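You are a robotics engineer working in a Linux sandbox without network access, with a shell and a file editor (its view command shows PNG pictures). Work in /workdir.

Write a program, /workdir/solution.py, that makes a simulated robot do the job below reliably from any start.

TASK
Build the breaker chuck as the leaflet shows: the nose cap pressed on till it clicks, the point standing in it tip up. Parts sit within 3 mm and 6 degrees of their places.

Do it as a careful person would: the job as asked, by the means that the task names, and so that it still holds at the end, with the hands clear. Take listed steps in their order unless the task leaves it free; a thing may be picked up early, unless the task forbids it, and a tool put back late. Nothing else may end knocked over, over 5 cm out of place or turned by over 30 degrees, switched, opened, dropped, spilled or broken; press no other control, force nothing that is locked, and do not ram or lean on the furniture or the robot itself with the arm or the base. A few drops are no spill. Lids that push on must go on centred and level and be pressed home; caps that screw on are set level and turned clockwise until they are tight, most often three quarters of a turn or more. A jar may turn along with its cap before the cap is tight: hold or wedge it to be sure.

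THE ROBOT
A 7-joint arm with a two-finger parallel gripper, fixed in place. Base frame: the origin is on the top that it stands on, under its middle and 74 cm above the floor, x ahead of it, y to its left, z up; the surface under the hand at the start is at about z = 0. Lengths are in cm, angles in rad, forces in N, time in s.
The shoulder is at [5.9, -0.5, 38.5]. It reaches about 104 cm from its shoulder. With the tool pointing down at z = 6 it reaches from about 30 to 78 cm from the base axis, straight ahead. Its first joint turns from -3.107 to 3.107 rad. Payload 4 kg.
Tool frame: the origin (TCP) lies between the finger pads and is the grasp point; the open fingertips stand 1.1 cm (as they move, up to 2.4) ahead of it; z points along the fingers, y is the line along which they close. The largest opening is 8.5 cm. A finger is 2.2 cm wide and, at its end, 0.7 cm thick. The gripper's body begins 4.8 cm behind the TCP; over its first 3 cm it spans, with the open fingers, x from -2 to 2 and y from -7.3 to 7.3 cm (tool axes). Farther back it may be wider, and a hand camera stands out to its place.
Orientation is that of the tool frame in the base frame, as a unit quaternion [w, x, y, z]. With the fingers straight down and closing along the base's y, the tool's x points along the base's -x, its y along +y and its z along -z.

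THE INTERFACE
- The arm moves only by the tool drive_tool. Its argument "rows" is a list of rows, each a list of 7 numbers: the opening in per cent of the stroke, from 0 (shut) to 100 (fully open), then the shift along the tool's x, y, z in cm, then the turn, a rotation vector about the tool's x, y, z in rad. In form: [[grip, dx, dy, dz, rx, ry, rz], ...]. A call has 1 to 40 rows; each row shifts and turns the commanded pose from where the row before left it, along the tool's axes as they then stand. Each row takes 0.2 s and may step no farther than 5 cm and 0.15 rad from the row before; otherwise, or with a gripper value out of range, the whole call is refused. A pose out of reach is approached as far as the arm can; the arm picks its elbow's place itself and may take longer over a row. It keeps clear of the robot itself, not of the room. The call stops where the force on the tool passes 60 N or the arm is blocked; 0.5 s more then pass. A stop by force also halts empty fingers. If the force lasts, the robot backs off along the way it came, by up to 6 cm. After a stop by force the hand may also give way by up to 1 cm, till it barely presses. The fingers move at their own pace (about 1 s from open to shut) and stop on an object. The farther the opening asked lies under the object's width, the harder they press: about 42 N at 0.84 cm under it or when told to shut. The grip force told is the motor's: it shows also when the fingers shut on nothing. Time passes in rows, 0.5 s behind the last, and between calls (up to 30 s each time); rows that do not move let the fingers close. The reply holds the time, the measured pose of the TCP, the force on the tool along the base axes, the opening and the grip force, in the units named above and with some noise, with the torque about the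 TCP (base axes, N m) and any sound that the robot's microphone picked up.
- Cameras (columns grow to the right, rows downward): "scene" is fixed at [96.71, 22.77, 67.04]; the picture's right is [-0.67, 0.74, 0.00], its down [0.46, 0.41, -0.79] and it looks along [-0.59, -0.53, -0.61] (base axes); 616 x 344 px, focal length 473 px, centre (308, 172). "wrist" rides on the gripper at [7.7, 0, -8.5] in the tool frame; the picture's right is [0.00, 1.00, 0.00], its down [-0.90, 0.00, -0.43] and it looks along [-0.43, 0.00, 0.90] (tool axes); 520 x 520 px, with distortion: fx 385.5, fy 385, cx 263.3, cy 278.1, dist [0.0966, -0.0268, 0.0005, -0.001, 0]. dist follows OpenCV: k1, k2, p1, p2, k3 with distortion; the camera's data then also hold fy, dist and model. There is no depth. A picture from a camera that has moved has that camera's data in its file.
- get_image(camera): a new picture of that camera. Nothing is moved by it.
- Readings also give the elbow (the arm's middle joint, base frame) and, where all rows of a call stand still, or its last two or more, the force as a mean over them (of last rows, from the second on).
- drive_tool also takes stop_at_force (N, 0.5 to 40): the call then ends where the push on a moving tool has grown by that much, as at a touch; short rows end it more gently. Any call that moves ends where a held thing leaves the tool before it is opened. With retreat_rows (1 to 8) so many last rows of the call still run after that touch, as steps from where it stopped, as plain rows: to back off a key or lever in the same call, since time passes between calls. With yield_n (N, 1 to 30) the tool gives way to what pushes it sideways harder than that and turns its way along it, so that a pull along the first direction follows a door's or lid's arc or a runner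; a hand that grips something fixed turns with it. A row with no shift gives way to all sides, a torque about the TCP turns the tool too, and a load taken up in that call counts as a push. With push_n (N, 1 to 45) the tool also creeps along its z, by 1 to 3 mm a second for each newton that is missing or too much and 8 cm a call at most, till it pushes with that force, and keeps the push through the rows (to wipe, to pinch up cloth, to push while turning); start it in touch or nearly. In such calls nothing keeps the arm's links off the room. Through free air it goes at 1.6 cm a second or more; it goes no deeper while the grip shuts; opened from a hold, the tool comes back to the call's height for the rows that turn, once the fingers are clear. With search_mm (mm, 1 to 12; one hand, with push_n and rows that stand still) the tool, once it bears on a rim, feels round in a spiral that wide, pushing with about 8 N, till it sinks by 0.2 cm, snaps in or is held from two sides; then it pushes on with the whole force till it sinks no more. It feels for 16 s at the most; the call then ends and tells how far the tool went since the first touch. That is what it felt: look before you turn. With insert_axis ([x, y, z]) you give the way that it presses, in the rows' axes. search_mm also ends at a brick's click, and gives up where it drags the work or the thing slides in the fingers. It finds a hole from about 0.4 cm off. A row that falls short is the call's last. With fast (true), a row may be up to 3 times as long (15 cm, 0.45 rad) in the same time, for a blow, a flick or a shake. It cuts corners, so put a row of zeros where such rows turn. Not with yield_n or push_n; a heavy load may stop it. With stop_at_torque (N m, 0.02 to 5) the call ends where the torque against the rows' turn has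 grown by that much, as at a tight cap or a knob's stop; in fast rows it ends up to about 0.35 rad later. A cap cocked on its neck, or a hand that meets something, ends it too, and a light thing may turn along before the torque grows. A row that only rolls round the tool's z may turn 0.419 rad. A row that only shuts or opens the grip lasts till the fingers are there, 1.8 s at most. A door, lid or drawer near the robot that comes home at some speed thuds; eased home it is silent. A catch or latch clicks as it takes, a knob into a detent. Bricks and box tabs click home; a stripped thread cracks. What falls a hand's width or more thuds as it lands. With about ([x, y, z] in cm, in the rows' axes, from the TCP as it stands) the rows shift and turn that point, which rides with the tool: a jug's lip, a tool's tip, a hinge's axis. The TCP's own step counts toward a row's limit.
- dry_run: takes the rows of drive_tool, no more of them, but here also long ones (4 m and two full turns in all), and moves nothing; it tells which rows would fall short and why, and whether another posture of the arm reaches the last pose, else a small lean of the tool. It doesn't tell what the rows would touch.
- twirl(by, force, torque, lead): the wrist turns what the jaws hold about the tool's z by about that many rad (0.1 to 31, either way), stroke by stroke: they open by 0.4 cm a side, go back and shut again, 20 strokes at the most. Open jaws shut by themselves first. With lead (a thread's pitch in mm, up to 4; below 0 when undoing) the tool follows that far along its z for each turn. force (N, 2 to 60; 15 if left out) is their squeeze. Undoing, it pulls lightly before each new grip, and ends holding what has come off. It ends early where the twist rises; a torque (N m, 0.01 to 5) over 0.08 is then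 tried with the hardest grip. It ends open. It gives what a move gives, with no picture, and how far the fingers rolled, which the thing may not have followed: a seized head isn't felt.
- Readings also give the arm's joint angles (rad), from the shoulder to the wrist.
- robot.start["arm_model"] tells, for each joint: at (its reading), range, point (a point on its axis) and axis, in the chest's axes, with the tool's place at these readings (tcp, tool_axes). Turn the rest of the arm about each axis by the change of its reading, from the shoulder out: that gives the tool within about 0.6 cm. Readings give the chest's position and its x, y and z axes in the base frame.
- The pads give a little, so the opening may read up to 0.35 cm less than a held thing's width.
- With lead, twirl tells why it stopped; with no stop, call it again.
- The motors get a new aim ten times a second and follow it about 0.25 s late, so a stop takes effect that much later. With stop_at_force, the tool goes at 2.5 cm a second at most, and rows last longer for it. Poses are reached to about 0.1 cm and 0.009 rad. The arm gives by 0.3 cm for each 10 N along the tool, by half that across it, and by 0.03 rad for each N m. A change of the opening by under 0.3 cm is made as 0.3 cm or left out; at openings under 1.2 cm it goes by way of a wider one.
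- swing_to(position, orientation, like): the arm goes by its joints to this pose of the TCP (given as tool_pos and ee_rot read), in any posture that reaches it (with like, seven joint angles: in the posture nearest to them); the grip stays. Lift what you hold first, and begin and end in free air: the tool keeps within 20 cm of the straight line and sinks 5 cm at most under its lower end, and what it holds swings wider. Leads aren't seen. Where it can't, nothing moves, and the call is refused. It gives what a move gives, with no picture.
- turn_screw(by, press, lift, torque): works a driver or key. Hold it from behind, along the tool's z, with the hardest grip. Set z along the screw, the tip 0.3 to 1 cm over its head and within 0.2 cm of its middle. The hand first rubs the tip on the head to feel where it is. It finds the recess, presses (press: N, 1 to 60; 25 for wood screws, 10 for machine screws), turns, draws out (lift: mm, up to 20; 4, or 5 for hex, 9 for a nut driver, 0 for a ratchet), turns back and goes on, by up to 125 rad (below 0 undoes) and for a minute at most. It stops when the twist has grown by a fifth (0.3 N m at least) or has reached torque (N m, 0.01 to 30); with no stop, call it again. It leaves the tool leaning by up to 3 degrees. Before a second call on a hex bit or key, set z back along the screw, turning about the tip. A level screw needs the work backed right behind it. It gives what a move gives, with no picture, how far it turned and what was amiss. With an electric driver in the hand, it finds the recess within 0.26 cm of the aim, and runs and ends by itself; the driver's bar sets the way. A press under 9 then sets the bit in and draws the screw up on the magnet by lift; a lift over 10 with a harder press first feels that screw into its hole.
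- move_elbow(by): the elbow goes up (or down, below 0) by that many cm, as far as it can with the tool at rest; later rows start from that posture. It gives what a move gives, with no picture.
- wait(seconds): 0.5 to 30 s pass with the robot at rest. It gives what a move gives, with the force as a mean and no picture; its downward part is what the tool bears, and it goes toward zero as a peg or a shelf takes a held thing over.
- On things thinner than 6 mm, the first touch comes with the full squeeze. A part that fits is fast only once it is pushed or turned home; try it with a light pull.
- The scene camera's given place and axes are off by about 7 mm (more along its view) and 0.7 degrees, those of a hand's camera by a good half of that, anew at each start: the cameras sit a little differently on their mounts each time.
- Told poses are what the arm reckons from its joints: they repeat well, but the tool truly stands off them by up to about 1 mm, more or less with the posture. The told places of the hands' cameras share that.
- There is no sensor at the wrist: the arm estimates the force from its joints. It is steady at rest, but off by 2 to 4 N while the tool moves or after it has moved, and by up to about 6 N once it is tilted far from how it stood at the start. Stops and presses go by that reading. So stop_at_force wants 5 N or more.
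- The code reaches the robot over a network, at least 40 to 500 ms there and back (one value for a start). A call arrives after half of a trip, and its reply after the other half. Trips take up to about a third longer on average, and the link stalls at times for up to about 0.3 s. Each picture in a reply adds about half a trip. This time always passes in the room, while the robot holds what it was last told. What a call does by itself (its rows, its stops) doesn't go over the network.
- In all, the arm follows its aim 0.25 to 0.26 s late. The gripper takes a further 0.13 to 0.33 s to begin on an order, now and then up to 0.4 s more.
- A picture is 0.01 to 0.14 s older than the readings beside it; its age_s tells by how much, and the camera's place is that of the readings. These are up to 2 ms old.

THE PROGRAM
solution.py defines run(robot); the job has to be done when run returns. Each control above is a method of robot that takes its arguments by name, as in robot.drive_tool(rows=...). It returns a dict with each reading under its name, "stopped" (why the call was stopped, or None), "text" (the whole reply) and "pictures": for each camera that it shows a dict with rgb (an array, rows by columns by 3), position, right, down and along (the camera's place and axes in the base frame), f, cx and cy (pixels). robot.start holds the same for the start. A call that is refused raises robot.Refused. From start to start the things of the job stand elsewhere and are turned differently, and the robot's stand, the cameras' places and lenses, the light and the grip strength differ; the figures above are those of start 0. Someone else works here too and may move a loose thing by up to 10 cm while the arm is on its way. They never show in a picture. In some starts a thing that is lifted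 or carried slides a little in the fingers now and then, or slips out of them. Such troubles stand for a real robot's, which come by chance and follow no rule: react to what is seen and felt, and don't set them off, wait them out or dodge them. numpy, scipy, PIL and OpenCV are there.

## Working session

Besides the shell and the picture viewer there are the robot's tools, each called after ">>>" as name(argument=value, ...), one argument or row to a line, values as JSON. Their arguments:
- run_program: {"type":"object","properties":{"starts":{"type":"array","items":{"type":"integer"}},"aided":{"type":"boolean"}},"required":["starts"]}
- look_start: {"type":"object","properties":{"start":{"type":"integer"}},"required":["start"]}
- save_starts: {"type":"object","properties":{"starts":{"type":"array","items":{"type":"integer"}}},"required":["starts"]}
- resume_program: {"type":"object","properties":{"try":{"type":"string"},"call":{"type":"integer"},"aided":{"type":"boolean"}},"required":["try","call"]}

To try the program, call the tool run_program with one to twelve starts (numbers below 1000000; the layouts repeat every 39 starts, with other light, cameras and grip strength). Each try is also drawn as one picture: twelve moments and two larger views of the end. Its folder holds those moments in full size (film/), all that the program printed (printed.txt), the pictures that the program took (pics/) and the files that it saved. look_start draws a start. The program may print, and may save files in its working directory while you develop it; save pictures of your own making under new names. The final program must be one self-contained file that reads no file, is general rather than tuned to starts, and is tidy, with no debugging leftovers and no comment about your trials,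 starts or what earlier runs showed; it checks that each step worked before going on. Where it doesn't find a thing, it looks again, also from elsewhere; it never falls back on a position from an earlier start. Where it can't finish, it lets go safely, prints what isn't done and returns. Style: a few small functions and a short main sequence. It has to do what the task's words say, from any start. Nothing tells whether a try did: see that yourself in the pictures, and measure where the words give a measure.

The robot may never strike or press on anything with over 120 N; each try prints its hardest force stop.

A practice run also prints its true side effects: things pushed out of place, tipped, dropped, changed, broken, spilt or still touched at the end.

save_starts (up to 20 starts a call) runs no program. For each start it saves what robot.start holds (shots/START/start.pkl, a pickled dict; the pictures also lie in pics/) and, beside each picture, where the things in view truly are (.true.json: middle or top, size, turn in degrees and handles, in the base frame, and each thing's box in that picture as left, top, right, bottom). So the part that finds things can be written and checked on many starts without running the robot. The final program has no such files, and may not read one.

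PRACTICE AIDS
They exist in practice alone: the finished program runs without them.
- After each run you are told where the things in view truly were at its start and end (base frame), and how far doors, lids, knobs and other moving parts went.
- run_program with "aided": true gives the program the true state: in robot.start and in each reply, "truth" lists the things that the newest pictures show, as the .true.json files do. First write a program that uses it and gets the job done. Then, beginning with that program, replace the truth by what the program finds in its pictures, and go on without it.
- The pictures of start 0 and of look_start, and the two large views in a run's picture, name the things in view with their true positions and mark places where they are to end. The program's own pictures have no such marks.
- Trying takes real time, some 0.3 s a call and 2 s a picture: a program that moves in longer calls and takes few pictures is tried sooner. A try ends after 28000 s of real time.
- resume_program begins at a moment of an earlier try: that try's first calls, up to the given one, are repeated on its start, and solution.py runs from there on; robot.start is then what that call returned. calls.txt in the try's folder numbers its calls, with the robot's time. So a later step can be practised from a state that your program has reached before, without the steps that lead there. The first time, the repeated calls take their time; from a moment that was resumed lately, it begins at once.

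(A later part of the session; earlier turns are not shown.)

```bash
cd /workdir && cat src/30_view.py src/35_find.py
```

```text
# ---------------------------------------------------------------- pictures

def sample(image, uv, mode=cv2.INTER_LINEAR):
    """The image's values at pixels uv; zero off the picture."""
    flat = np.clip(uv, -9, 9999).astype(np.float32).reshape(-1, 2)
    grid = np.resize(flat, (len(flat) // 1000 + 1, 1000, 2))
    values = cv2.remap(image, grid, None, mode).reshape(-1, *image.shape[2:])
    return values[:len(flat)].reshape(uv.shape[:-1] + image.shape[2:])


def edge_directions(tone):
    """Per pixel: the doubled angle of its edge as a vector, of length 1 where the edge is clear."""
    gx, gy = (cv2.Sobel(tone, cv2.CV_32F, *d, scale=1 / 8) for d in ((1, 0), (0, 1)))
    xx, yy, xy = (gx * gx).sum(2), (gy * gy).sum(2), (gx * gy).sum(2)
    return np.dstack([xx - yy, 2 * xy]) / (xx + yy + 0.025 ** 2)[..., None]


def bench_relative(rgb):
    """The picture's colours relative to the bench round them, which is the bluest large area."""
    r, g, b = np.moveaxis(np.log(cv2.GaussianBlur(rgb, (0, 0), 0.7) + 6), -1, 0)
    colour = np.dstack([r - g, b - g, (r + g + b) / 3])
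    blueness = 2 * b - r - g - (colour[..., 2] < np.percentile(colour[..., 2], 20))
    colour -= np.median(colour[blueness >= np.percentile(blueness, 75)], axis=0)
    bench = np.exp(-((colour / np.float32([0.08, 0.06, 0.8])) ** 4).sum(-1))
    colour[..., 2] -= cv2.blur(bench * colour[..., 2], (101, 101)) / (cv2.blur(bench, (101, 101)) + 0.02)
    return colour


class View:
    """A picture with its camera's pose and lens. `blind` marks the pixels to ignore."""

    def __init__(self, picture):
        axes = np.array([picture[k] for k in ("right", "down", "along")]).T
        self.camera = pose(picture["position"], Rotation.from_matrix(axes).as_matrix())
        self.focal = np.array([picture["f"], picture.get("fy", picture["f"])])
        self.centre = np.array([picture["cx"], picture["cy"]])
        self.dist = np.array(picture.get("dist", np.zeros(5)), float)
        self.rgb = picture["rgb"].astype(np.float32)
        self.tone = cv2.GaussianBlur(np.sqrt(self.rgb / np.median(self.rgb) + 0.04), (0, 0), 0.7)
        self.colour = bench_relative(self.rgb)
        self.grain = edge_directions(self.tone)
        warmth = (self.colour[..., 0] - self.colour[..., 1] - 0.06) / 0.16
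        self.warmth = np.maximum(warmth, (self.rgb[..., 0] - 235) / 10).clip(0, 1)      # steel is 1, the bench 0
        self.blind = np.zeros(self.rgb.shape[:2], np.uint8)

    @property
    def eye(self):
        return self.camera[:3, 3]

    def pixel_size(self, place):
        return np.linalg.norm(place - self.eye) / self.focal[0]

    def project(self, P):
        Q = (P - self.eye) @ self.camera[:3, :3]
        depth = np.maximum(Q[..., 2], 1e-3)
        x, y = Q[..., 0] / depth, Q[..., 1] / depth
        k1, k2, p1, p2, k3 = self.dist
        r = np.minimum(x * x + y * y, 2)
        bent = [x * k + 2 * p1 * x * y + p2 * (r + 2 * x * x), y * k + p1 * (r + 2 * y * y) + 2 * p2 * x * y]
        return np.stack(bent, -1) * self.focal + self.centre

    def shows(self, uv):
        return sample(1 - self.blind, uv, cv2.INTER_NEAREST) > 0

    def without(self, things, rim=1):
        """A copy that is blind where these (shape, pose) things are."""
        view = copy(self)
        view.blind = np.zeros_like(self.blind)
        for shape, T in things:
            for solid in shape.solids:
                P = apply(T, solid.corners())
                P = P[(P - self.eye) @ self.camera[:3, 2] > 0.5]
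                if len(P):
                    uv = np.clip(self.project(P), -3000, 3000).round().astype(np.int32)
                    cv2.fillConvexPoly(view.blind, cv2.convexHull(uv), 1)
        view.blind = cv2.dilate(view.blind, np.ones((2 * rim + 1,) * 2)) | self.blind
        return view

    def trace(self, samples):
        """Pixels and picture normals of edge samples."""
        uv = self.project(samples[..., :3])
        along = unit(self.project(samples[..., :3] + 0.01 * samples[..., 3:]) - uv)
        return uv, along[..., ::-1] * [1, -1]

    def mean_shown(self, values, uv, filler=0.0):
        """The mean of the values whose pixels show; if under half do, the filler makes up that half."""
        shown = self.shows(uv)
        lack = np.maximum(0.5 * shown.shape[-1] - shown.sum(-1), 1e-9)
        return ((values * shown).sum(-1) + filler * lack) / (shown.sum(-1) + lack)

    def support(self, samples, blur=0.0):
        """How well picture edges follow the samples (last axis but one): 1 at best, 0 by chance."""
        uv, n = self.trace(samples)
        grain = sample(cv2.GaussianBlur(self.grain, (0, 0), blur) if blur else self.grain, uv)
        nx, ny = n[..., 0], n[..., 1]
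        return self.mean_shown(grain[..., 0] * (nx * nx - ny * ny) + grain[..., 1] * 2 * nx * ny, uv)

    def likeness(self, places, colours):
        """How well the picture has these colours at these places (last axis but one), from 0 to 1."""
        uv = self.project(places)
        leeway = np.c_[0.07 + 0.25 * np.abs(colours[:, :2]), np.full(len(colours), 0.4)]
        misfit = (((sample(self.colour, uv) - colours) / leeway) ** 2).sum(-1)
        return self.mean_shown(np.exp(-0.5 * misfit), uv, 0.3)

    def nearest_edges(self, samples, reach):
        """For each sample: the edge pixel found within reach, the normal, and a weight."""
        uv, n = self.trace(samples)
        steps = np.arange(-reach - 1.5, reach + 1.6, 0.5)
        across, along = uv[:, None] + steps[:, None] * n[:, None], n[:, None, ::-1] * [1, -1]
        profile = np.mean([sample(self.tone, across + k * along) for k in (-1.5, 0, 1.5)], axis=0)
        slope = np.linalg.norm(profile[:, 2:] - profile[:, :-2], axis=2)
        before, here, after, steps = slope[:, :-2], slope[:, 1:-1], slope[:, 2:], steps[2:-2]
        peaks = here * (here >= before) * (here >= after) * np.exp(-0.5 * (steps / reach) ** 2)
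        best = np.arange(len(uv)), peaks.argmax(1)
        bend = np.minimum(before[best] - 2 * here[best] + after[best], -1e-6)
        found = uv + (steps[best[1]] + 0.25 * (before[best] - after[best]) / bend)[:, None] * n
        weight = np.clip((peaks[best] - 0.012) / 0.04, 0, 1) * self.shows(uv + 3 * n) * self.shows(uv - 3 * n)
        return found, n, weight


# ---------------------------------------------------------------- finding things in pictures

Find = namedtuple("Find", "merit pose")


def better(a, b):
    return b if b.merit > a.merit else a


def placed(samples, T):
    """Edge samples moved by a pose or by a stack of poses."""
    R = np.swapaxes(T[..., :3, :3], -1, -2)
    return np.concatenate([samples[:, :3] @ R + T[..., None, :3, 3], samples[:, 3:] @ R], axis=-1)


def poses(twists):
    """A stack of poses from rows of shift and rotation vector."""
    T = np.tile(np.eye(4), (len(twists), 1, 1))
    T[:, :3, :3], T[:, :3, 3] = Rotation.from_rotvec(twists[:, 3:]).as_matrix(), twists[:, :3]
    return T


def grid(spans, steps):
    """All combinations of multiples of each step that cover each span either way."""
    axes = [s * np.arange(-round(span / s), round(span / s) + 1) for span, s in zip(spans, steps)]
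    return np.stack(np.meshgrid(*axes, indexing="ij"), -1).reshape(-1, len(axes))


def seen(view, shape, T):
    """The shape's edge samples that face the camera when it has pose T, in its own frame."""
    return shape.outline(apply(inv(T), view.eye))


def edge_match(view, shape, T):
    return view.support(placed(seen(view, shape, T), T))


def colour_match(view, shape, T, shifts=np.zeros(3)):
    """How well the picture has every colour of the shape at this pose, or at shifts of it: 1 at best."""
    likeness = [view.likeness(shifts[..., None, :] + apply(T, s[:, :3]), s[:, 3:]) for s in shape.swatches]
    return np.exp(np.average(np.log(np.add(likeness, 0.02)), axis=0, weights=[len(s) for s in shape.swatches]))


def merit(view, shape, T):
    """How well the picture shows the shape's edges and colours at this pose, from 0 to 1."""
    return np.sqrt(max(edge_match(view, shape, T), 0) * colour_match(view, shape, T))


def in_sight(view, shape, T):
    return view.shows(view.project(apply(T, seen(view, shape, T)[:, :3]))).mean() > 0.85


def settle(scenes, start, spread, reaches=(3, 2, 1.5)):
    """Fits parameters so that model edges lie on picture edges.

    scenes(x) lists (view, shape, pose) for parameters x; `spread` is how far they may be from `start`.
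    """
    x, spread = np.array(start, float), np.maximum(spread, 1e-5)
    for reach in reaches:
        marks = []
        for view, shape, T in scenes(x):
            samples = seen(view, shape, T)
            marks.append((samples[:, :3], *view.nearest_edges(placed(samples, T), reach)))

        def misses(y):
            return np.concatenate([((view.project(apply(T, P)) - found) * n).sum(1)
                                   for (view, _, T), (P, found, n, _) in zip(scenes(y), marks)])

        trust, first, step = np.concatenate([m[3] for m in marks]), misses(x), np.zeros(len(x))
        slopes = np.array([misses(x + d) - first for d in np.diag(spread * 1e-3)]).T / 1e-3
        for _ in range(6):
            weight = trust / (1 + ((first + slopes @ step) / (0.35 * reach)) ** 2) / 2
            step = -np.linalg.solve(slopes.T * weight @ slopes + np.eye(len(x)),
                                    slopes.T @ (weight * first) + (x - start) / spread)
        x = x + step * spread
    return x


def fit(view, shape, T, span, pivot=None):
    """The pose that puts the shape's edges on the picture's.

    It differs from T by about `span` at most: shifts along and turns about the axes of the pivot.
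    """
    pivot = T if pivot is None else pivot
    local = inv(pivot) @ T
    step = 2.5 * view.pixel_size(pivot[:3, 3])
    twists = grid(span, [step] * 3 + [step / shape.size] * 3)
    support = view.support(placed(seen(view, shape, T), pivot @ poses(twists) @ local), blur=1.2)
    best = twists[np.argmax(support - 0.02 * ((twists / np.maximum(span, 1e-5)) ** 2).sum(1))]

    def moved(x):
        return pivot @ pose(x[:3], x[3:]) @ local

    return moved(settle(lambda x: [(view, shape, moved(x))], best, span))


def find_by_edges(view, shape, rest, places, step):
    """The best of the poses near these places, by colours first and then by edges."""
    yaw_span = shape.yaw_span if abs(rest[2, 2]) > 0.9 else np.pi
    yaws = grid([yaw_span], [0.16])[:, 0]
    colour = np.array([colour_match(view, shape, pose(turn=a * Z) @ rest, places) for a in yaws])
    which, where = np.unravel_index(np.argsort(-colour, axis=None)[:1500], colour.shape)
    stack = poses(np.c_[places[where], np.outer(yaws[which], Z)])
    from_above = placed(shape.outline(apply(inv(rest), 500 * Z)), rest)
    blur = max(0.8, 0.4 * step / view.pixel_size(places[where[0]]))
    promise = colour[which, where] * (0.1 + np.maximum(view.support(placed(from_above, stack), blur), 0))
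    for _ in range(3):
        pivot = stack[promise.argmax()]
        promise[np.linalg.norm(places[where] - pivot[:3, 3], axis=1) < 0.5 * shape.size] = -1
        T = fit(view, shape, pivot @ rest, [step, step, 0, 0, 0, min(yaw_span, 0.12)], pivot)
        yield T, merit(view, shape, T)


def patch_match(view, roller, T):
    """How well a roller at each of these poses fills a steel patch of its own on the bench: 1 at best."""
    foot, axis = T[:, None, :3, 3], T[:, None, :3, 2]
    side = unit(np.cross(axis, foot - view.eye))
    ahead, crest = unit(np.cross(foot - view.eye, side)), 0.5 * np.cross(axis, side)
    bulge = np.abs((crest * ahead).sum(-1, keepdims=True))
    spine = foot + np.linspace(0.15, roller.height - 0.15, 6)[:, None] * axis
    core = [spine + crest * np.cos(a) + 0.5 * side * np.sin(a) for a in (-1.1, 0, 1.1)]
    rim = [spine[:, 1:5] + k * side for k in (-0.9, -0.7, 0.7, 0.9)]
    rim += [spine[:, [end]] + sign * (bulge + gap) * ahead + k * side
            for end, sign in ((0, -1), (-1, 1)) for gap in (0.3, 0.5) for k in (-0.3, -0.1, 0.1, 0.3)]
    core, rim = (view.project(np.concatenate(points, axis=1)) for points in (core, rim))
    return view.mean_shown(sample(view.warmth, core), core) + sample(1 - view.warmth, rim).mean(-1) - 1


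def find_by_patch(view, roller, rest, places, step):
    """The best pose of a roller near these places; its reflections would mislead a fit by edges."""
    def matches(options):
        return patch_match(view, roller, poses(options @ np.eye(6)[[0, 1, 5]]) @ rest)

    uv = view.project(places + apply(rest, roller.height / 2 * Z))
    places = places[np.argsort(-sample(view.warmth - cv2.blur(view.warmth, (61, 61)), uv))[:1500]]
    turn = 0.3 * (rest[2, 2] < 0.5)
    options = np.vstack([places + yaw * Z for yaw in np.unique(turn * np.arange(11))])
    for fineness in (3, 9):
        options = options[matches(options).argmax()] + grid([3] * 3, [1] * 3) * [step, step, turn] / fineness
    match = matches(options)
    x, y, yaw = options[match > match.max() - 0.02].mean(0)
    yield pose([x, y, 0], yaw * Z) @ rest, max(match.max(), 0) ** 2


def find(view, shape, near, radius, rests=(np.eye(4),)):
    """The best pose on the bench within the radius, and its merit. The likeliest way to rest comes first."""
    step, way = max(shape.size / 9, 0.3), find_by_patch if shape in ROLLERS else find_by_edges
    places = grid([radius] * 2, [step] * 2)
    places = np.c_[places[np.hypot(*places.T) < radius + step] + near[:2]] @ np.eye(2, 3)
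    places, best = places[view.shows(view.project(places))], Find(0.0, None)
    for i, rest in enumerate(rests):
        if len(places) and best.merit < 0.65:
            for T, quality in way(view, shape, rest, places, step):
                best = better(best, Find(quality - 0.08 * (i > 0), T))
    return best
```

```bash
cd /workdir && cat src/40_hand.py src/50_arm.py src/60_survey.py
```

```text
# ---------------------------------------------------------------- the hand and the arm's geometry

STROKE = 8.5
CAMERA = pose([7.68, 0, -8.48], -0.4443 * Y) @ pose(turn=np.pi / 2 * Z)     # in the tool's frame


def fingertip(opening):
    """How far the fingertips stand ahead of the TCP."""
    return np.sqrt(5.75 ** 2 - (opening / 2 - 0.55) ** 2) - 3.3


def tool_turn(yaw, tilt):
    """Fingers down with the camera towards `yaw`; a positive tilt leans the fingers that way."""
    return pose(turn=yaw * Z) @ pose(turn=np.pi * X) @ pose(turn=tilt * Y)


def finger_shape(opening):
    """The fingers as the wrist camera sees them."""
    y, z = opening / 2, fingertip(opening)
    pad = [(1.15, y, z), (1.15, y + 0.8, z), (1.15, y, z - 3.8), (1.15, y + 2.2, z - 3.8)]
    link = [(1.5, y, z - 3.8), (1.5, y + 3, z - 3.8), (2, y + 5, -6), (2, min(y, 1), -7)]
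    return Shape("fingers", [Hull(np.array(p) * [sx, sy, 1] for p in piece for sx in (1, -1))
                             for piece in (pad, link) for sy in (1, -1)])


def hand_balls(opening):
    """Balls that fill the hand: centre, radius and the room wanted round each."""
    y, z = opening / 2, fingertip(opening)
    half = [(x, y + 0.35, z - back, 0.35, 1) for x in (-0.75, 0, 0.75) for back in (0.35, 1.1, 2)]
    half += [(x, y + 0.8, z - 3, 0.8, 1) for x in (-0.35, 0.35)]
    half += [(0, y + 1.5, z - 4.6, 1.5, 2), (0, 5.3, -6.8, 2, 3), (0, 2.6, -6.8, 2, 1), (6.5, 3, -16, 3, 3)]
    middle = [(0, 0, -6.8, 2, 0.5), (0, 0, -10, 4, 3), (8.3, 0, -9.8, 2.4, 3), (5, 0, -12.5, 2.8, 3),
              (-3.4, 0, -11, 2.8, 3)] + [(0, 0, back, 4.8, 3) for back in (-15, -20, -25, -31)]
    return np.vstack([half, np.array(half) * [1, -1, 1, 1, 1], middle])


class Kinematics:
    """The arm's joints; all methods take stacks of postures or poses."""

    def __init__(self, start):
        model, chest = start["arm_model"], pose(start["chest position"], np.array(start["chest axes"]).T)
        self.at, self.limits = np.array(model["at"]), np.array(model["range"])
        self.points, self.axes = apply(chest, model["point"]), unit(np.array(model["axis"]) @ chest[:3, :3].T)
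        turn = Rotation.from_matrix(np.array(model["tool_axes"]).T).as_matrix()
        self.tool = chest @ pose(model["tcp"], turn)
        self.foot = self.points[0] * [1, 1, 0]
        self.upper, self.fore, self.hand = (np.linalg.norm(b - a) for a, b in (
            self.points[[1, 3]], self.points[[3, 5]], (self.points[5], self.tool[:3, 3])))

    def forward(self, q):
        """The tool poses, and a point on and the axis of each joint."""
        T, points, axes = np.tile(np.eye(4), (len(q), 1, 1)), [], []
        for point, axis, angles in zip(self.points, self.axes, (q - self.at).T):
            points.append(T[:, :3, :3] @ point + T[:, :3, 3])
            axes.append(T[:, :3, :3] @ axis)
            T = T @ pose(point) @ poses(np.outer(angles, np.r_[0, 0, 0, axis])) @ pose(-point)
        return T @ self.tool, np.stack(points, 1), np.stack(axes, 1)

    def solve(self, T):
        """Elbow-up postures for these tool poses; NaN where one is out of reach."""
        wrist = T[:, :3, 3] - self.hand * T[:, :3, 2]
        way = wrist - self.foot - self.points[1, 2] * Z
        q, free = np.zeros((len(T), 7)), [0, 1, 3]
        bend = ((way ** 2).sum(1) - self.upper ** 2 - self.fore ** 2) / (2 * self.upper * self.fore)
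        q[:, 0], q[:, 3] = heading(way.T), np.arccos(np.clip(bend, -0.9, 0.99))
        q[:, 1] = np.arccos(unit(way)[:, 2]) - q[:, 3] * self.fore / (self.upper + self.fore)
        for _ in range(4):
            _, points, axes = self.forward(q)
            J = np.cross(axes[:, free], points[:, 5:6] - points[:, free])
            miss = (wrist - points[:, 5])[..., None]
            q[:, free] += np.linalg.solve(J @ J.swapaxes(1, 2) + np.eye(3), J @ miss)[..., 0].clip(-0.3, 0.3)
        straight, points, _ = self.forward(q)
        M = T[:, :3, :3].swapaxes(1, 2) @ straight[:, :3, :3]
        side = np.where(M[:, 2, 0] > 0.25 * np.abs(M[:, 2, 1]), -1, 1)
        q[:, 4] = np.arctan2(side * M[:, 2, 1], -side * M[:, 2, 0])
        q[:, 5] = side * np.arccos(M[:, 2, 2].clip(-1, 1))
        q[:, 6] = np.arctan2(side * M[:, 1, 2], side * M[:, 0, 2])
        q[np.linalg.norm(wrist - points[:, 5], axis=1) > 0.2] = np.nan
        return q

    def strain(self, q):
        """A cost for postures near a joint's limit, a stretched elbow or a straight wrist."""
        room = np.minimum(q - self.limits[:, 0], self.limits[:, 1] - q)
        room[:, 3] = np.minimum(room[:, 3], q[:, 3] - 0.12)
        cost = 3 * (np.maximum(1 - room / 0.45, 0) ** 2).sum(1) + np.maximum(1 - np.abs(q[:, 5]) / 0.3, 0)
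        return np.where((room > 0.07).all(1), cost + 0.1 * np.abs(q[:, 4]) + 0.1 * np.abs(q[:, 6]), np.inf)

    def crowding(self, q, balls, obstacles):
        """A cost for how near the hand's balls and the forearm come to the (shape, pose) obstacles."""
        T, points, _ = self.forward(np.nan_to_num(q))
        forearm = np.linspace(points[:, 3], points[:, 5], 5, endpoint=False).swapaxes(0, 1)
        centres = np.concatenate([placed(balls[:, [0, 1, 2] * 2], T)[..., :3], forearm], axis=1)
        radius, wanted = np.vstack([balls[:, 3:], [(5, 4)] * 5]).T
        gaps = [np.where(wanted > 1, centres[..., 2] - 1, 10 * centres[..., 2] - 3) - radius]
        gaps += [shape.distance(apply(inv(P), centres)) - radius for shape, P in obstacles]
        least = (np.array(gaps) / wanted).min(-1)
        return np.where(least.min(0) > 0, 4 * (np.maximum(1 - least, 0) ** 2).sum(0), np.inf)

    def cost(self, T, rises, balls, obstacles, posture=None):
        """The cost of each tool pose with those at these heights above it, and of getting there from the posture."""
        costs = []
        for rise in rises:
            q = self.solve(pose(rise * Z) @ T)
            cost = self.strain(q)
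            able = np.isfinite(cost)
            if able.any():
                cost[able] += self.crowding(q[able], balls, obstacles)
                cost[able] += 0 if posture is None else 0.15 * np.abs(q[able] - posture).sum(1)
            costs.append(cost)
        return np.max(costs, axis=0)


# ---------------------------------------------------------------- moving the arm

class Setback(Exception):
    """A step did not work."""


@dataclass
class Held:
    """A part with its grip and its pose in the tool's frame; the camera sees it `bias` away from there."""
    part: Part
    grip: Grip
    pose: np.ndarray
    bias: np.ndarray = field(default_factory=lambda: np.zeros(3))

    def tool_at(self, T):
        """The tool's pose when the part has pose T."""
        return T @ inv(self.pose)

    def balls(self):
        """Balls that fill the part, like those of the hand."""
        width, height = self.part.width, self.part.height
        n = int(np.ceil(height / width))
        centres = apply(self.pose, np.outer((np.arange(n) + 0.5) * height / n, Z))
        return np.c_[centres, np.tile([np.hypot(width, height / n) / 2, 3], (n, 1))]


def obstacles(where, *but):
    """The (shape, pose) pairs that the arm has to keep clear of."""
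    things = [(thing, T) for thing, T in where.items() if thing not in but]
    return things + [(STAND, np.eye(4))] + [(UNSEEN, np.eye(4))] * (LEAFLET not in where)


class Arm:
    """The robot's controls, with the commanded pose (`aim`) and the measured one (`tool`) kept track of."""

    def __init__(self, robot):
        self.robot, self.model = robot, Kinematics(robot.start)
        self.mount, self.opening, self.held, self.heard, self.offsets = CAMERA, STROKE, None, "", []
        self.read(robot.start)

    def read(self, reply, aim=None):
        w, x, y, z = reply["ee_rot"]
        self.tool = pose(reply["tool_pos"], Rotation.from_quat([x, y, z, w]).as_matrix())
        self.joints, self.width = np.array(reply["joint angles"]), reply["grip_width"]
        self.heard += str(reply.get("heard") or "")
        self.aim = self.tool if aim is None or apart(aim, self.tool) > 1.5 else aim
        self.reply = reply  # DEV
        if self.held and "left the tool" in str(reply.get("stopped")):
            raise Setback(f"the {self.held.part.name} slipped in the fingers")

    def row(self, shift=(0, 0, 0), turn=(0, 0, 0)):
        return [float(v) for v in (100 * min(self.opening / STROKE, 1), *shift, *turn)]

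    def grip(self, opening):
        self.opening = min(max(opening, 0), STROKE)
        for _ in range(3):
            reply = self.robot.drive_tool(rows=[self.row()] * 2)
            self.read(reply, self.aim)
            if not reply["stopped"]:
                break

    def let_go(self, opening):
        self.held = None
        self.grip(opening)

    def move(self, goal, step=4.0, force=None):
        """Goes straight to the goal, `step` in each row. False if a touch or a block stopped it."""
        start, way, turn = self.aim, goal[:3, 3] - self.aim[:3, 3], turn_between(self.aim, goal)
        n = int(min(40, 1 + max(np.linalg.norm(way) / step, np.linalg.norm(turn) / 0.08)))
        rows = [self.row(way / n @ (start @ pose(turn=turn * i / n))[:3, :3], turn / n) for i in range(n)]
        reply = self.robot.drive_tool(rows=rows, **({"stop_at_force": force} if force else {}))
        done = 1.0
        if reply["stopped"]:
            done = (np.array(reply["tool_pos"]) - start[:3, 3]) @ way / (way @ way + 1e-9)
        self.read(reply, shifted(start @ pose(turn=done * turn), done * way))
        return not reply["stopped"]

    def rise(self, by, step=4.0):
        if by > 0:
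            self.move(shifted(self.aim, by * Z), step)

    def swing(self, posture, goal):
        x, y, z, w = Rotation.from_matrix(goal[:3, :3]).as_quat().tolist()
        try:
            reply = self.robot.swing_to(position=goal[:3, 3].tolist(), orientation=[w, x, y, z],
                                        like=posture.tolist())
            self.read(reply, goal)
        except self.robot.Refused:
            note("REFUSED", self.joints, posture, level=-1)  # DEV
            self.move(goal, force=15)
        if apart(self.tool, goal) > 1.5 or np.linalg.norm(turn_between(self.tool, goal)) > 0.15:
            raise Setback("the arm was stopped on its way")

    def travel(self, goal, where):
        """Goes to the goal by the joints, lifting the arm at the shoulder as far as the things call for."""
        end, balls = self.model.solve(goal[None])[0], hand_balls(self.width)
        balls = np.vstack([balls, self.held.balls()]) if self.held else balls
        lift, routes = np.array([0, -1, 0, 0, 0, 0.5 * (abs(end[5]) < 1.4), 0]), []
        for a, b in product((0, 0.15, 0.3, 0.5, 0.8), repeat=2):
            stops = np.array([self.joints, self.joints + a * lift, end + b * lift, end])
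            stops = stops.clip(*self.model.limits.T)
            path = np.vstack([np.linspace(p, q, n + 1)[1:] for p, q, n in zip(stops, stops[1:], (6, 30, 6))])
            costs = self.model.crowding(path, balls, obstacles(where))
            routes.append((costs.max() + costs.mean() + 1.5 * (a + b), stops))
        cost, stops = min(routes, key=lambda route: route[0])
        if not np.isfinite(cost + end.sum()):
            raise Setback("there is no free way")
        postures = [q for a, b in zip(stops, stops[1:])
                    for q in np.linspace(a, b, 1 + int(np.ceil(np.abs(b - a).max() / 1.3)))[1:]]
        note("travel", goal[:3, 3], "cost", cost, "lifts", stops[0, 1] - stops[1, 1], stops[3, 1] - stops[2, 1], len(postures), "q", end)  # DEV
        for q in postures[:-1]:
            self.swing(q, self.model.forward(q[None])[0][0])
        self.swing(end, goal)

    def look(self):
        """A wrist picture. The camera's told pose, less its steady offset, is the finest reading of the tool's."""
        view = View(self.robot.get_image(camera="wrist")["pictures"]["wrist"])
        told = view.camera @ inv(CAMERA)
        self.offsets.append(self.tool[:3, 3] - told[:3, 3])
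        self.tool = shifted(told, np.median(self.offsets, axis=0))
        view.camera = self.tool @ self.mount
        return view.without([(finger_shape(self.width), self.tool)])

    def overlook(self):
        return View(self.robot.get_image(camera="scene")["pictures"]["scene"])


# ---------------------------------------------------------------- looking round

YAWS = np.arange(-180, 180, 15) * DEG
SURE, LIKELY = 0.58, 0.45       # merits of a find


def look_at(arm, where, place, distance, slant=0.0, sides=(0.0,)):
    """A wrist picture of the place from about this distance, slanting by this angle to one of these sides."""
    options = np.array(list(product(YAWS, np.arange(-25, 70, 10) * DEG, (1, 1.2))))
    tools = np.array([pose(place) @ tool_turn(a, t) @ pose(-apply(CAMERA, k * distance * Z))
                      for a, t, k in options])
    wanted = np.array([np.cos(slant) * Z + np.sin(slant) * level(side) for side in sides])
    cost = arm.model.cost(tools, [0], hand_balls(STROKE), obstacles(where))
    cost += 12 * (1 - (-(tools @ CAMERA)[:, :3, 2] @ wanted.T).max(1)) + 0.5 * options[:, 1] ** 2 + 3 * options[:, 2]
    if not np.isfinite(cost.min()):
        raise Setback("there is no place to look from")
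    note("look", place, options[cost.argmin()] / [DEG, DEG, 1], cost.min() - 3)  # DEV
    if arm.opening < STROKE:
        arm.grip(STROKE)
    arm.travel(tools[cost.argmin()], where)
    return arm.look()


def flanking(T, turn=0.0):
    """The two directions square to a pose's x axis, turned by this angle."""
    return heading(T[:3, 1]) + turn + np.array([0, np.pi])


def alone(view, where, thing):
    """The view without the robot's stand and all the other things."""
    return view.without([(other, T) for other, T in where.items() if other is not thing] + [(STAND, np.eye(4))])


def find_anywhere(view, where, thing, rests=(np.eye(4),)):
    near, radius = (where[SPINDLE][:3, 3], 60) if SPINDLE in where else (np.array([40, 10]), 70)
    found = find(alone(view, where, thing), thing, near, radius, rests)
    note("spot", thing.name, found.merit, *([found.pose[:3, 3], lean(found.pose) / DEG] if found.merit else []), level=1)  # DEV
    return Find(found.merit + 0.15 * (thing is SPINDLE), found.pose)


def loose(where):
    """The parts that stand upright on the bench."""
    return [part for part in STEPS if part in where and where[part][2, 3] < 0.1]


def spot(view, where, things):
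    """Brings what is known of these upright things up to date with the picture."""
    for thing in things:
        known, clear = thing in where, alone(view, where, thing)
        if not known or in_sight(clear, thing, where[thing]):
            found = find(clear, thing, where[thing][:3, 3], 6) if known else find_anywhere(view, where, thing)
            note("refresh", thing.name, found.merit, *([found.pose[:3, 3], found.pose[:3, 3] - where[thing][:3, 3], 0] if known and found.merit else []), level=1 if known else 2)  # DEV
            if found.merit > (LIKELY if known and thing is SPINDLE else SURE):
                where[thing] = found.pose


def outlooks(arm, where):
    """Pictures of what is under the hand, then of the whole bench."""
    if SPINDLE in where:
        middle = where[SPINDLE][:3, 3]
        places = [middle + r * level(a * DEG) for r, n in ((14, 3), (36, 7)) for a in np.arange(n) * 360 / n]
    else:
        places = [arm.model.foot + 55 * level(a * DEG) for a in (30, 0, -30, 60, 90, -65)]
    for i, place in enumerate([arm.tool[:3, 3] * [1, 1, 0], *places]):
        with suppress(Setback):
            view = look_at(arm, where, place, 50 if i else 40)
            spot(view, where, loose(where))
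            yield view
        if i % 4 == 1:
            yield arm.overlook()


def search(arm, where, thing):
    """Looks from place to place until the thing is found, however it rests."""
    found = Find(0.0, None)
    for view in outlooks(arm, where):
        found = better(found, find_anywhere(view, where, thing, thing.rests))
        if found.merit > SURE:
            break
    if found.merit < LIKELY:
        raise Setback(f"the {thing.name} is nowhere to be seen")
    where[thing] = found.pose


def spindle_in(view, T, span):
    """The spindle's pose as this picture shows it, the pockets' direction included."""
    fits = [fit(view, SPINDLE, T @ pose(turn=a * Z), span) for a in (0, np.pi / 2)]
    return max(fits, key=lambda F: edge_match(view, SPINDLE, F))


def calibrate(arm, where):
    """Measures the spindle from several sides, and with it how the camera sits on the hand."""
    outward, sightings = heading(where[SPINDLE][:3, 3] - arm.model.foot), []
    for side, slant, distance in ((0, 0, 28), (-100, 25, 25), (0, 40, 22), (100, 25, 25)):
        view = look_at(arm, where, where[SPINDLE][:3, 3] + 4 * Z, distance, slant * DEG, [outward + side * DEG])
        T = spindle_in(view, where[SPINDLE], [1.4, 1.4, 0.4, 0.008, 0.008, 0.04])
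        note("calib", T[:3, 3], heading(T[:3, 0]) / DEG, edge_match(view, SPINDLE, T))  # DEV
        if edge_match(view, SPINDLE, T) > 0.45:
            sightings.append((view, T, arm.tool))
    if len(sightings) < 3:
        del where[SPINDLE]
        raise Setback("the spindle can't be measured")
    marks = np.vstack([rectangle(4.5, 4.5, 1.5)[::6, :3], circle(1, TUBE_TOP)[::6, :3], circle(2, 3.6)[::6, :3]])
    first = sightings[0][1]
    flip = [pose(turn=np.pi / 2 * round(turn_between(T, first)[2] / (np.pi / 2)) * Z) for _, T, _ in sightings]
    pixels = [view.project(apply(T @ F, marks)) for (view, T, _), F in zip(sightings, flip)]

    def misses(x):
        for view, _, tool in sightings:
            view.camera = tool @ CAMERA @ pose(x[:3], x[3:6])
        P = apply(pose([x[6], x[7], 0], x[8] * Z), marks)
        found = [view.project(P) - uv for (view, _, _), uv in zip(sightings, pixels)]
        return np.r_[np.ravel(found) / 2, x[:3] / 0.4, x[3:6] / 0.008]

    x = least_squares(misses, np.r_[np.zeros(6), first[:2, 3], heading(first[:3, 0])], x_scale="jac").x
    note("mount", x[:3], x[3:6] / DEG, "spindle", x[6:8], x[8] / DEG, "rms px", 2 * misses(x)[:-6].std())  # DEV
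    arm.mount = CAMERA @ pose(x[:3], x[3:6])
    turns = [pose([x[6], x[7], 0], (x[8] + a) * Z) for a in (0, np.pi / 2)]
    where[SPINDLE] = max(turns, key=lambda T: sum(edge_match(view, SPINDLE, T) for view, _, _ in sightings))
    note("pockets", [sum(edge_match(view, SPINDLE, T) for view, _, _ in sightings) for T in turns])  # DEV


def stock_rack(arm, where):
    """Finds which end of the rack holds the point, and notes the parts that stand in it."""
    for turn in (0, 0.8, -0.8):
        view = look_at(arm, where, where[RACK][:3, 3] + 6 * Z, 38, 25 * DEG, flanking(where[RACK], turn))
        rack = fit(view, RACK, where[RACK], [1.5, 1.5, 0, 0, 0, 0.08])
        ends = [rack @ pose(turn=a * Z) for a in (0, np.pi)]
        merits = [merit(view, POINT, fit(view, POINT, T @ pose(POINT.in_rack), [0.4, 0.4, 0, 0, 0, 0])) for T in ends]
        note("rack ends", merits, edge_match(view, RACK, rack))  # DEV
        if max(merits) > min(merits) + 0.15:
            where[RACK] = ends[np.argmax(merits)]
            where.update({part: where[RACK] @ pose(part.in_rack) for part in STEPS if part.in_rack})
            return
    del where[RACK]
    raise Setback("the point isn't seen in the rack")


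def survey(arm, where):
    """Finds everything on the bench and measures the spindle closely."""
    things = [SPINDLE, RACK, LEAFLET, BUFFER, SLEEVE, SPRING, RING, CAP]
    if not where:
        spot(View(arm.robot.start["pictures"]["scene"]), where, things)
        arm.rise(43 - arm.aim[2, 3])
    if SPINDLE not in where:
        search(arm, where, SPINDLE)
    spot(look_at(arm, where, where[SPINDLE][:3, 3], 55), where, things)
    for thing in things:
        if thing not in where:
            search(arm, where, thing)
        if thing is LEAFLET:
            stock_rack(arm, where)
    calibrate(arm, where)
```

```bash
cd /workdir && cat src/70_job.py; cat dev/build.py dev/ed.py dev/x3.py; ls dev runs | head -150
```

```text
# ---------------------------------------------------------------- choosing a grasp

ABOVE = 8.0     # height from which the hand looks at a part before it takes it


def grasp_pose(grip, tilt):
    """The tool's pose in the part's frame, with the camera towards x."""
    corner = 1.1 * (abs(np.cos(tilt)) + abs(np.sin(tilt)))
    pad = (grip.low + corner) * Z - np.sign(tilt) * max(corner - grip.bite, 0) * X
    return pose(pad) @ tool_turn(0, tilt) @ pose([0, grip.offset, 1.1 - fingertip(grip.width)])


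def seats(arm, where, part):
    """The poses that the part may have in the chuck, and a cost for each."""
    if part not in ROLLERS:
        return [(where[SPINDLE] @ pose(part.seat * Z, a * Z), 0) for a in YAWS]
    pockets = [where[SPINDLE] @ pose(turn=a * Z) @ pose([POCKET_X, 0, part.seat]) for a in (0, np.pi)]
    pockets.sort(key=lambda T: -np.linalg.norm(T[:3, 3] - arm.model.foot))
    taken = [where[other] for other in ROLLERS if other is not part and other in where]
    return [(T @ pose(turn=a * Z), 10 * i) for i, T in enumerate(pockets) for a in (0, np.pi)
            if all(apart(T, other) > 2 for other in taken)]


def best_seat(arm, where, held, posture=None):
    """The seat that the hand reaches best with the part held like this, and its cost."""
    part, grip = held.part, held.grip
    if grip.drop is None:
        return None, np.inf
    options, top = seats(arm, where, part), part.entry - part.seat
    cost = arm.model.cost(held.tool_at(np.array([T for T, _ in options])), [grip.drop + 0.1, top + 1, top + 5],
                          hand_balls(grip.width + 0.6), obstacles(where, part), posture)
    cost += [extra for _, extra in options]
    return options[cost.argmin()][0], cost.min()


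def plan_grasp(arm, where, part):
    """The best tool pose to take the part, and how it will be held. A hold that can't put it in comes last."""
    standing, plans = abs(where[part][2, 2]) > 0.5, []
    for grip, end in product(part.grips if standing else part.side_grips, (np.eye(4), part.flip)):
        for tilt in np.array(grip.tilts) * DEG:
            grasp = grasp_pose(grip, tilt)
            tools = np.array([where[part] @ end @ pose(turn=a * Z) @ grasp for a in YAWS])
            tools = tools[(np.abs(tools[:, 2, 1]) < 0.1) & (tools[:, 2, 2] < -0.45)]
            if not len(tools):
                continue
            cost = arm.model.cost(tools, [0, 3, ABOVE], hand_balls(grip.width + grip.spare),
                                  obstacles(where, part), arm.joints)
            if part in ROLLERS and part in racked(where):
                cost += 5 * (1 - np.abs(tools[:, :3, 1] @ where[RACK][:3, 1]))
            if np.isfinite(cost.min()):
                held = Held(part, grip, inv(grasp if part.two_way else end @ grasp))
                onward = min(best_seat(arm, where, held)[1], 30 + 12 * held.pose[2, 2])
                liking = (2 if tilt > 0 or not standing else 6) * abs(tilt - grip.tilts[0] * DEG)
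                plans.append((cost.min() + onward + liking * (1 if standing else 0.2), tools[cost.argmin()], held))
                note("option", tilt / DEG, cost.min(), onward, level=2)  # DEV
    if not plans:
        del where[part]
        raise Setback(f"the fingers can't get at the {part.name}")
    best = min(plans, key=lambda plan: plan[0])  # DEV
    note("plan", part.name, where[part][:3, 3], "lean", lean(where[part]) / DEG, "cost", best[0], "tilt", (np.pi - lean(best[2].pose)) / DEG, "yaw", heading(-np.cross(best[1][:3, 1], Z)) / DEG)  # DEV
    return min(plans, key=lambda plan: plan[0])[1:]


# ---------------------------------------------------------------- taking a part

def racked(where):
    return [part for part in STEPS
            if part.in_rack and part in where and apart(where[part], where[RACK] @ pose(part.in_rack)) < 0.1]


def locate(view, where, part):
    """Measures the part anew in a close picture; forgets it if it isn't there."""
    stock = racked(where)
    spot(view, where, [other for other in loose(where) if other is not part])
    if part in stock:
        where[RACK] = fit(view.without([(p, where[p]) for p in stock]), RACK, where[RACK], [1.2, 1.2, 0, 0, 0, 0.06])
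        where.update({p: where[RACK] @ pose(p.in_rack) for p in stock})
        note("rack", where[RACK][:3, 3], edge_match(view, RACK, where[RACK]), "part", edge_match(view, part, where[part]))  # DEV
        if edge_match(view, part, where[part]) < 0.2:
            del where[part]
        return
    T = where.pop(part)
    rests = sorted(part.rests, key=lambda rest: abs(lean(rest) - lean(T)))
    found = find(alone(view, where, part), part, apply(T, part.height / 2 * Z), 13, rests)
    note("close", part.name, found.merit, *([found.pose[:3, 3], lean(found.pose) / DEG] if found.merit else []))  # DEV
    if found.merit > LIKELY:
        where[part] = found.pose


def hover(arm, where, part):
    """Brings the open hand over the part. Returns the tool's pose for the grasp, and how it will hold."""
    measured = False
    for _ in range(6):
        if part not in where:
            search(arm, where, part)
        tool, held = plan_grasp(arm, where, part)
        opening, over = min(held.grip.width + held.grip.spare, STROKE), shifted(tool, ABOVE * Z)
        if arm.opening != opening:
            arm.grip(opening)
        if measured and apart(over, arm.aim) < 1 and np.linalg.norm(turn_between(over, arm.aim)) < 0.3:
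            return tool, held
        arm.travel(over, where)
        locate(arm.look(), where, part)
        measured = part in where
    raise Setback(f"the {part.name} can't be pinned down")


def sight_between_fingers(arm, where, held):
    """Makes sure that the part is still there, and learns how far along its line of sight the camera errs."""
    view, part = arm.look(), held.part
    T = arm.tool @ held.pose
    ray = unit(apply(T, part.height * Z) - view.eye)
    pivot = pose(T[:3, 3], Rotation.align_vectors([ray, arm.tool[:3, 1]], [Z, Y], [1e3, 1])[0].as_matrix())
    F = fit(view, part, T, [0.2, 0.3, 0.4, 0, 0, 0], pivot)
    note("between", (F[:3, 3] - T[:3, 3]) @ pivot[:3, :3], edge_match(view, part, F), truth(arm, part))  # DEV
    if edge_match(view, part, F) < 0.2:
        del where[part]
        raise Setback(f"the {part.name} isn't between the fingers")
    held.bias = (F[:3, 3] - T[:3, 3]) @ ray * ray @ arm.tool[:3, :3]


def take(arm, where, part):
    """Grips the part and lifts it."""
    tool, held = hover(arm, where, part)
    arm.move(shifted(tool, (ABOVE - 1) * Z))
    reached = arm.move(shifted(tool, 1.5 * Z), 0.5, force=10) and arm.move(tool, 0.25, force=8)
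    if not reached and arm.tool[2, 3] > tool[2, 3] + 0.2:
        raise Setback(f"the fingers met something at the {part.name}")
    if not part.in_rack:
        sight_between_fingers(arm, where, held)
    arm.grip(held.grip.width - held.grip.squeeze)
    note("gripped", arm.width, arm.reply["grip_force"], "off", (inv(tool) @ arm.tool)[:3, 3])  # DEV
    if arm.width < held.grip.width - 0.5 and held.grip.squeeze == 1:
        del where[part]
        raise Setback(f"the fingers missed the {part.name}")
    arm.held = held
    arm.rise(3, 0.6)
    arm.rise(ABOVE - 3, 2)
    watch(arm)
    del where[part]


def watch(arm):
    """Makes sure that the part is in the hand, and follows it if it has slid or turned. Returns the picture."""
    view, held = arm.look(), arm.held
    part, grip = held.part, held.grip
    flat = min(arm.width / part.width, 1) if part in (BUFFER, CAP) and not grip.offset else 1
    shape = copy(part)
    shape.edges = [edge * np.tile([1, flat, 1], 2) for edge in part.edges]
    T, y = arm.tool @ shifted(held.pose, held.bias), arm.tool[:3, 1]
    pivot = pose(apply(arm.tool, (fingertip(grip.width) - 1.1) * Z),
                 Rotation.align_vectors([y, T[:3, 2]], [Y, Z])[0].as_matrix())
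    play = np.array([0.07, 0.06, 0.04, 0.003, 0.01, 0]) + 0.04 * bool(grip.offset) * np.r_[0, 0, 0, 1, 1, 0]
    slips = [(0, 0), (0.07, [0, 0, 1.6, 0, 0, 0])] + [(0.15, [0.25, 0, 0.3, 0, 0.21, 0])] * (not part.in_rack)
    fits = [(doubt, fit(view, shape, T, play + slip, pivot)) for doubt, slip in slips]
    found = max((Find(edge_match(view, shape, F) - doubt, F) for doubt, F in fits), key=lambda f: f.merit)
    record("hand", part=part.name, hold=held.pose, bias=held.bias, tool=arm.tool, mount=arm.mount, width=arm.width)  # DEV
    D = inv(pivot) @ found.pose @ inv(T) @ pivot  # DEV
    note("in hand", D[:3, 3], turn_between(np.eye(4), D)[1] / DEG, [edge_match(view, shape, F) for _, F in fits], "w", arm.width, arm.reply["grip_force"], truth(arm, part), "SLID" * int(found.pose is not fits[0][1]))  # DEV
    if (found.merit < 0.25) if grip.squeeze < 1 else (arm.width < grip.width - 0.5):
        arm.held = None
    if not arm.held or found.merit < 0.15:
        raise Setback(f"the {part.name} isn't where it should be in the hand")
    held.pose = shifted(inv(arm.tool) @ found.pose, -held.bias)
    return view


def free_places(arm, where):
    """Handy spots on the bench with room round them, the best first."""
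    spots = np.array([arm.model.foot + r * level(a * DEG) for r in (45, 52, 59, 66) for a in range(-60, 91, 6)])
    room = np.min([shape.distance(apply(inv(T), spots + Z)) for shape, T in obstacles(where)], axis=0)
    far = np.linalg.norm(spots - where[SPINDLE][:3, 3], axis=1)
    return spots[np.argsort(far + 5 * np.maximum(12 - room, 0))[:6]]


def set_down(arm, where):
    """Puts the held part back in the rack or on a free spot of the bench: upright if the hand can, else on its side."""
    held, spots = arm.held, free_places(arm, where)
    part, opening = held.part, held.grip.width + held.grip.spare
    lying = min(part.rests, key=lambda rest: abs(rest[2, 2]))
    rests = [(spot, np.eye(4), 0) for spot in ([apply(where[RACK], part.in_rack)] if part.in_rack else spots)]
    rests += [(spot, lying @ pose(turn=a * Z), 20) for spot in spots for a in (0, np.pi)]
    places = np.array([pose(spot, a * Z) @ rest for spot, rest, _ in rests for a in YAWS])
    cost = arm.model.cost(held.tool_at(places), [0.2, 3, ABOVE], hand_balls(opening), obstacles(where), arm.joints)
    cost += np.repeat([extra + 0.1 * i for i, (_, _, extra) in enumerate(rests)], len(YAWS))
    cost += 2 * (places[:, :3, 2] * unit(places[:, :3, 3] - arm.model.foot)).sum(1)
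    if not np.isfinite(cost.min()):
        raise Setback(f"there is no room to put the {part.name} down")
    place = places[cost.argmin()]
    note("set down", place[:3, 3], lean(place) / DEG, cost.min())  # DEV
    arm.travel(shifted(held.tool_at(place), 6 * Z), where)
    arm.move(shifted(held.tool_at(place), -0.05 * Z), 0.15, force=7)
    arm.let_go(opening)
    where[part] = place
    arm.rise(ABOVE + part.height - held.grip.low, 2)


# ---------------------------------------------------------------- putting it in

def line_up(arm, where, seat):
    """Brings the held part just over its rim. Returns the tool's pose for the seat."""
    held = arm.held
    over = (held.part.entry - held.part.seat + 0.6) * Z
    tool = held.tool_at(seat)
    for _ in range(3):
        arm.move(shifted(tool, over), 1.0, force=10)
        view = watch(arm)
        hidden = [(held.part, arm.tool @ held.pose)] + [(part, where[part]) for part in STEPS if part in where]
        spindle = fit(view.without(hidden, rim=3), SPINDLE, where[SPINDLE], [0.1, 0.1, 0.05, 0.002, 0.002, 0.002])
        place = apply(spindle @ inv(where[SPINDLE]), seat[:3, 3] + over) - over
        tool = held.tool_at(pose(place, seat[:3, :3]))
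        note("line up", place + over - (arm.tool @ held.pose)[:3, 3], "spindle", spindle[:3, 3] - where[SPINDLE][:3, 3], "aim off", arm.tool[:3, 3] - arm.aim[:3, 3], turn_between(arm.aim, arm.tool) / DEG)  # DEV
        if apart(shifted(tool, over), arm.aim) < 0.35:
            arm.move(shifted(tool, over), 0.2)
            return tool
    raise Setback(f"the {held.part.name} can't be lined up")


def push_home(arm, tool):
    """Goes down to the tool pose unless something bears. Returns how far short of it the tool ends."""
    for force in (7, 10):
        through = arm.move(shifted(tool, -0.1 * Z), 0.2, force=force)
        note("push", arm.tool[:3, 3] - tool[:3, 3], arm.reply["ft_force"], arm.width, through)  # DEV
        if through or arm.tool[2, 3] - tool[2, 3] < 0.15:
            break
    return arm.tool[2, 3] - tool[2, 3]


def put_in(arm, where, seat):
    """Carries the held part to its seat, lowers it in and lets go. A roller comes in from the side."""
    held = arm.held
    part, grip = held.part, held.grip
    over = (part.entry - part.seat + 0.6) * Z
    aside = (seat[:3, 3] - where[SPINDLE][:3, 3]) * [1, 1, 0] / POCKET_X
    arm.travel(shifted(held.tool_at(seat), over + aside + (9.5 if part in ROLLERS else 3.5) * Z), where)
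    watch(arm)
    if part in ROLLERS and not arm.move(shifted(held.tool_at(seat), over + aside + Z), force=12):
        raise Setback("the hand met something at the spindle")
    well_in = np.clip(0.7 * (part.entry - part.seat - grip.drop), 0.3, 2)
    if not any(push_home(arm, shifted(line_up(arm, where, seat), grip.drop * Z)) < short
               for short in (0.3, well_in, well_in)):
        raise Setback(f"the {part.name} doesn't go in")
    arm.let_go(grip.width + 0.75 * grip.spare)
    arm.move(shifted(arm.aim, 2 * Z + 0.7 * aside), 0.7)
    arm.rise(max(TUBE_TOP + 1, part.seat + part.height) + 3 - arm.aim[2, 3] + fingertip(arm.width))


def seat_match(view, where, part, seat):
    """How well the picture shows as much of the part as the spindle would leave in sight at this seat."""
    shape = copy(part)
    shape.swatches = part.swatches[:1]
    shape.distance = lambda P: np.minimum(part.distance(P), SPINDLE.distance(apply(inv(where[SPINDLE]) @ seat, P)))
    T = fit(view, shape, seat, [0.08, 0.08, 0.08, 0.01, 0.01, 0])
    note("check", part.name, T[:3, 3] - seat[:3, 3], lean(T) / DEG, edge_match(view, shape, T), merit(view, shape, T), level=0)  # DEV
    return merit(view, shape, T)


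def is_seated(arm, where, part):
    """Whether the part is seen in its seat, looking aslant from up to three sides. If so, that is noted."""
    if part in where or np.linalg.norm((arm.tool - where[SPINDLE])[:2, 3]) > 12:
        return False
    options = [T for T, _ in seats(arm, where, part)][:4 if part in ROLLERS else 1:2]
    for turn in (0, 0.6, -0.6):
        view = look_at(arm, {**where, part: options[0]}, apply(options[0], part.height / 2 * Z),
                       20 + part.seat + part.height / 2, 50 * DEG, flanking(where[SPINDLE], turn))
        record("check", part=part.name, where={k.name: v for k, v in where.items()}, tool=arm.tool, mount=arm.mount, width=arm.width, seat=options[0]); note(truth(arm, part))  # DEV
        for seat in options:
            if seat_match(view, where, part, seat) > 0.3:
                where[part] = seat
                return True
    return False


def press_cap(arm, where):
    """Presses on the cap with both fingertips until it clicks."""
    top = where[SPINDLE][:3, 3] + (CAP.seat + CAP.height + fingertip(2)) * Z
    tools = np.array([pose(top) @ tool_turn(a, 0) for a in YAWS])
    tool = tools[arm.model.cost(tools, [0, 6], hand_balls(2), obstacles(where, SPINDLE, *STEPS), arm.joints).argmin()]
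    arm.grip(2)
    arm.travel(shifted(tool, 4 * Z), where)
    for force in (22, 30, 38):
        arm.move(shifted(tool, 1.5 * Z), 1.0, force=10)
        arm.move(shifted(tool, -Z), 0.12, force=force)
        home = "snap" in arm.heard or "click" in arm.heard
        note("press", CAP.seat + arm.tool[2, 3] - tool[2, 3], arm.reply["ft_force"], arm.width, arm.heard, truth(arm, CAP))  # DEV
        arm.move(shifted(tool, 5 * Z), 1.0)
        if home:
            return
    raise Setback("the nose cap doesn't click")


# ---------------------------------------------------------------- the job

def back_off(arm, where):
    """After a setback: finds out whether the hand still holds anything, and lifts it into free air."""
    with suppress(Setback):
        if arm.held:
            watch(arm)
    lowest = arm.aim @ (arm.held.pose if arm.held else pose(fingertip(arm.width) * Z))
    with suppress(Setback):
        arm.rise(TUBE_TOP + 4 - lowest[2, 3], 1.5)


def persist(arm, where, step, *what):
    """Does a step, anew after each setback."""
    for tries_left in reversed(range(6)):
        try:
            return step(arm, where, *what)
        except Setback as setback:
            note("SETBACK", setback, *[truth(arm, p) for p in what], level=-1)  # DEV
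            state(arm, where, "setback " + " ".join(p.name for p in what))  # DEV
            back_off(arm, where)
            if not tries_left:
                raise


def install(arm, where, part):
    """Gets the part into its seat from wherever it is, by way of the bench if it needs another grip."""
    for _ in range(5):
        if arm.held:
            set_down(arm, where)
        if is_seated(arm, where, part):
            return
        state(arm, where, part.name)  # DEV
        take(arm, where, part)
        seat, cost = best_seat(arm, where, arm.held, arm.joints)
        if np.isfinite(cost):
            put_in(arm, where, seat)
    raise Setback(f"the {part.name} won't stay in its seat")


def run(robot):
    arm, where, to_do = Arm(robot), {}, list(STEPS)
    try:
        persist(arm, where, survey)
        while to_do:
            arm.heard = ""
            persist(arm, where, install, to_do[0])
            if to_do[0] is CAP:
                persist(arm, where, press_cap)
            to_do.pop(0)
        print("The chuck is built.")
    except (Setback, robot.Refused) as setback:
        print(f"Stopped: {setback}. Not done: {', '.join(part.name for part in to_do)}.")
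        if arm.held:
            with suppress(Setback):
                set_down(arm, where)
    arm.rise(5)
"""build.py [final] | build.py EXPERIMENT.py RUN_DIR CALL"""
import glob, sys, pickle, re
src = ''.join(open(f).read() for f in sorted(glob.glob('/workdir/src/*.py')))
if 'final' in sys.argv: src = ''.join(l for l in src.splitlines(True) if '# DEV' not in l)
else:
    tail = open('/workdir/dev/devtail.py').read()
    if len(sys.argv) > 1:
        exp = open(sys.argv[1]).read()
        if len(sys.argv) > 2:
            d, n = sys.argv[2], int(sys.argv[3]); s = int(re.search(r'start(\d+)', d).group(1))
            start = {k: v for k, v in pickle.load(open(f'/workdir/shots/{s}/start.pkl', 'rb')).items() if k != 'pictures'}
            st = [r for r in pickle.load(open(d + '/records.pkl', 'rb')) if r['n'] <= n and r['kind'] == 'state'][-1]
            if st['n'] != n: st = dict(st, n=n); st.pop('reply')
            exp = f'RESUME = {pickle.dumps((start, st))!r}\n' + exp
        tail = tail.replace('#EXPERIMENT', exp)
    src += tail
open('/workdir/solution.py', 'w').write(src); compile(src, 'solution.py', 'exec'); print(len(src.splitlines()), 'lines')
def sub(f, a, b):
    import glob
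    f = glob.glob(f'/workdir/src/{f}*')[0]
    s = open(f).read(); assert s.count(a) == 1, (f, s.count(a), a); open(f, 'w').write(s.replace(a, b))
def swap(f, name, text):
    """replace a top-level def"""
    import glob, re
    f = glob.glob(f'/workdir/src/{f}*')[0]
    s = open(f).read(); m = re.search(rf'^def {name}\(.*?(?=\n\n\n|\Z)', s, re.S | re.M); assert m, name
    open(f, 'w').write(s[:m.start()] + text.strip('\n') + ('\n' if m.end() == len(s) else '') + s[m.end():])
def run(robot):
    global ECHO; ECHO = True
    arm, where, st = resumed(robot)
    arm.opening = 1.85
    def tell(s): arm.look(); note(s, arm.tool[:3, 3], arm.width, arm.reply['ft_force'], truth(arm, BUFFER))
    tell('before')
    for o in (2.3, 2.7, 3.1):
        arm.grip(o); tell(o)
    arm.rise(2, .7); tell('up')
dev:
base.py
build.py
c1.py
col.py
common.py
crop.py
devtail.py
dims.py
e1.py
e2.py
e3.py
e4.py
e5.py
ed.py
f1.py
f2.py
f3.py
f4.py
f5.py
f6.py
f7.py
fix0.npy
h1.py
h2.py
h3.py
h4.py
h5.py
lay.py
looks.pkl
m1.py
m2.py
m3.py
m4.py
mont.py
plate.py
pv.py
s1.py
s10.py
s11.py
s2.py
s3.py
s4.py
s5.py
s6.py
s7.py
s8.py
s9.py
sheet.py
slides.py
stats.py
t1.py
t2.py
t3.py
t4.py
v1.py
vis.py
x1.py
x2.py
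x3.py

runs:
002_start1
004_start0
005_start0
006_start0
007_start0
008_start0
009_start0
010_start0
010_start1
010_start2
010_start3
010_start4
010_start5
011_start2
012_start0
012_start1
012_start16
012_start20
012_start3
012_start4
012_start5
012_start6
012_start7
012_start8
013_start0
013_start1
013_start12
013_start20
013_start6
014_start1
014_start16
014_start20
014_start3
014_start4
014_start6
014_start8
014_start9
015_start1
015_start13
015_start18
015_start21
015_start25
015_start29
015_start32
015_start33
015_start35
015_start36
015_start37
015_start9
016_start25
017_start25
```

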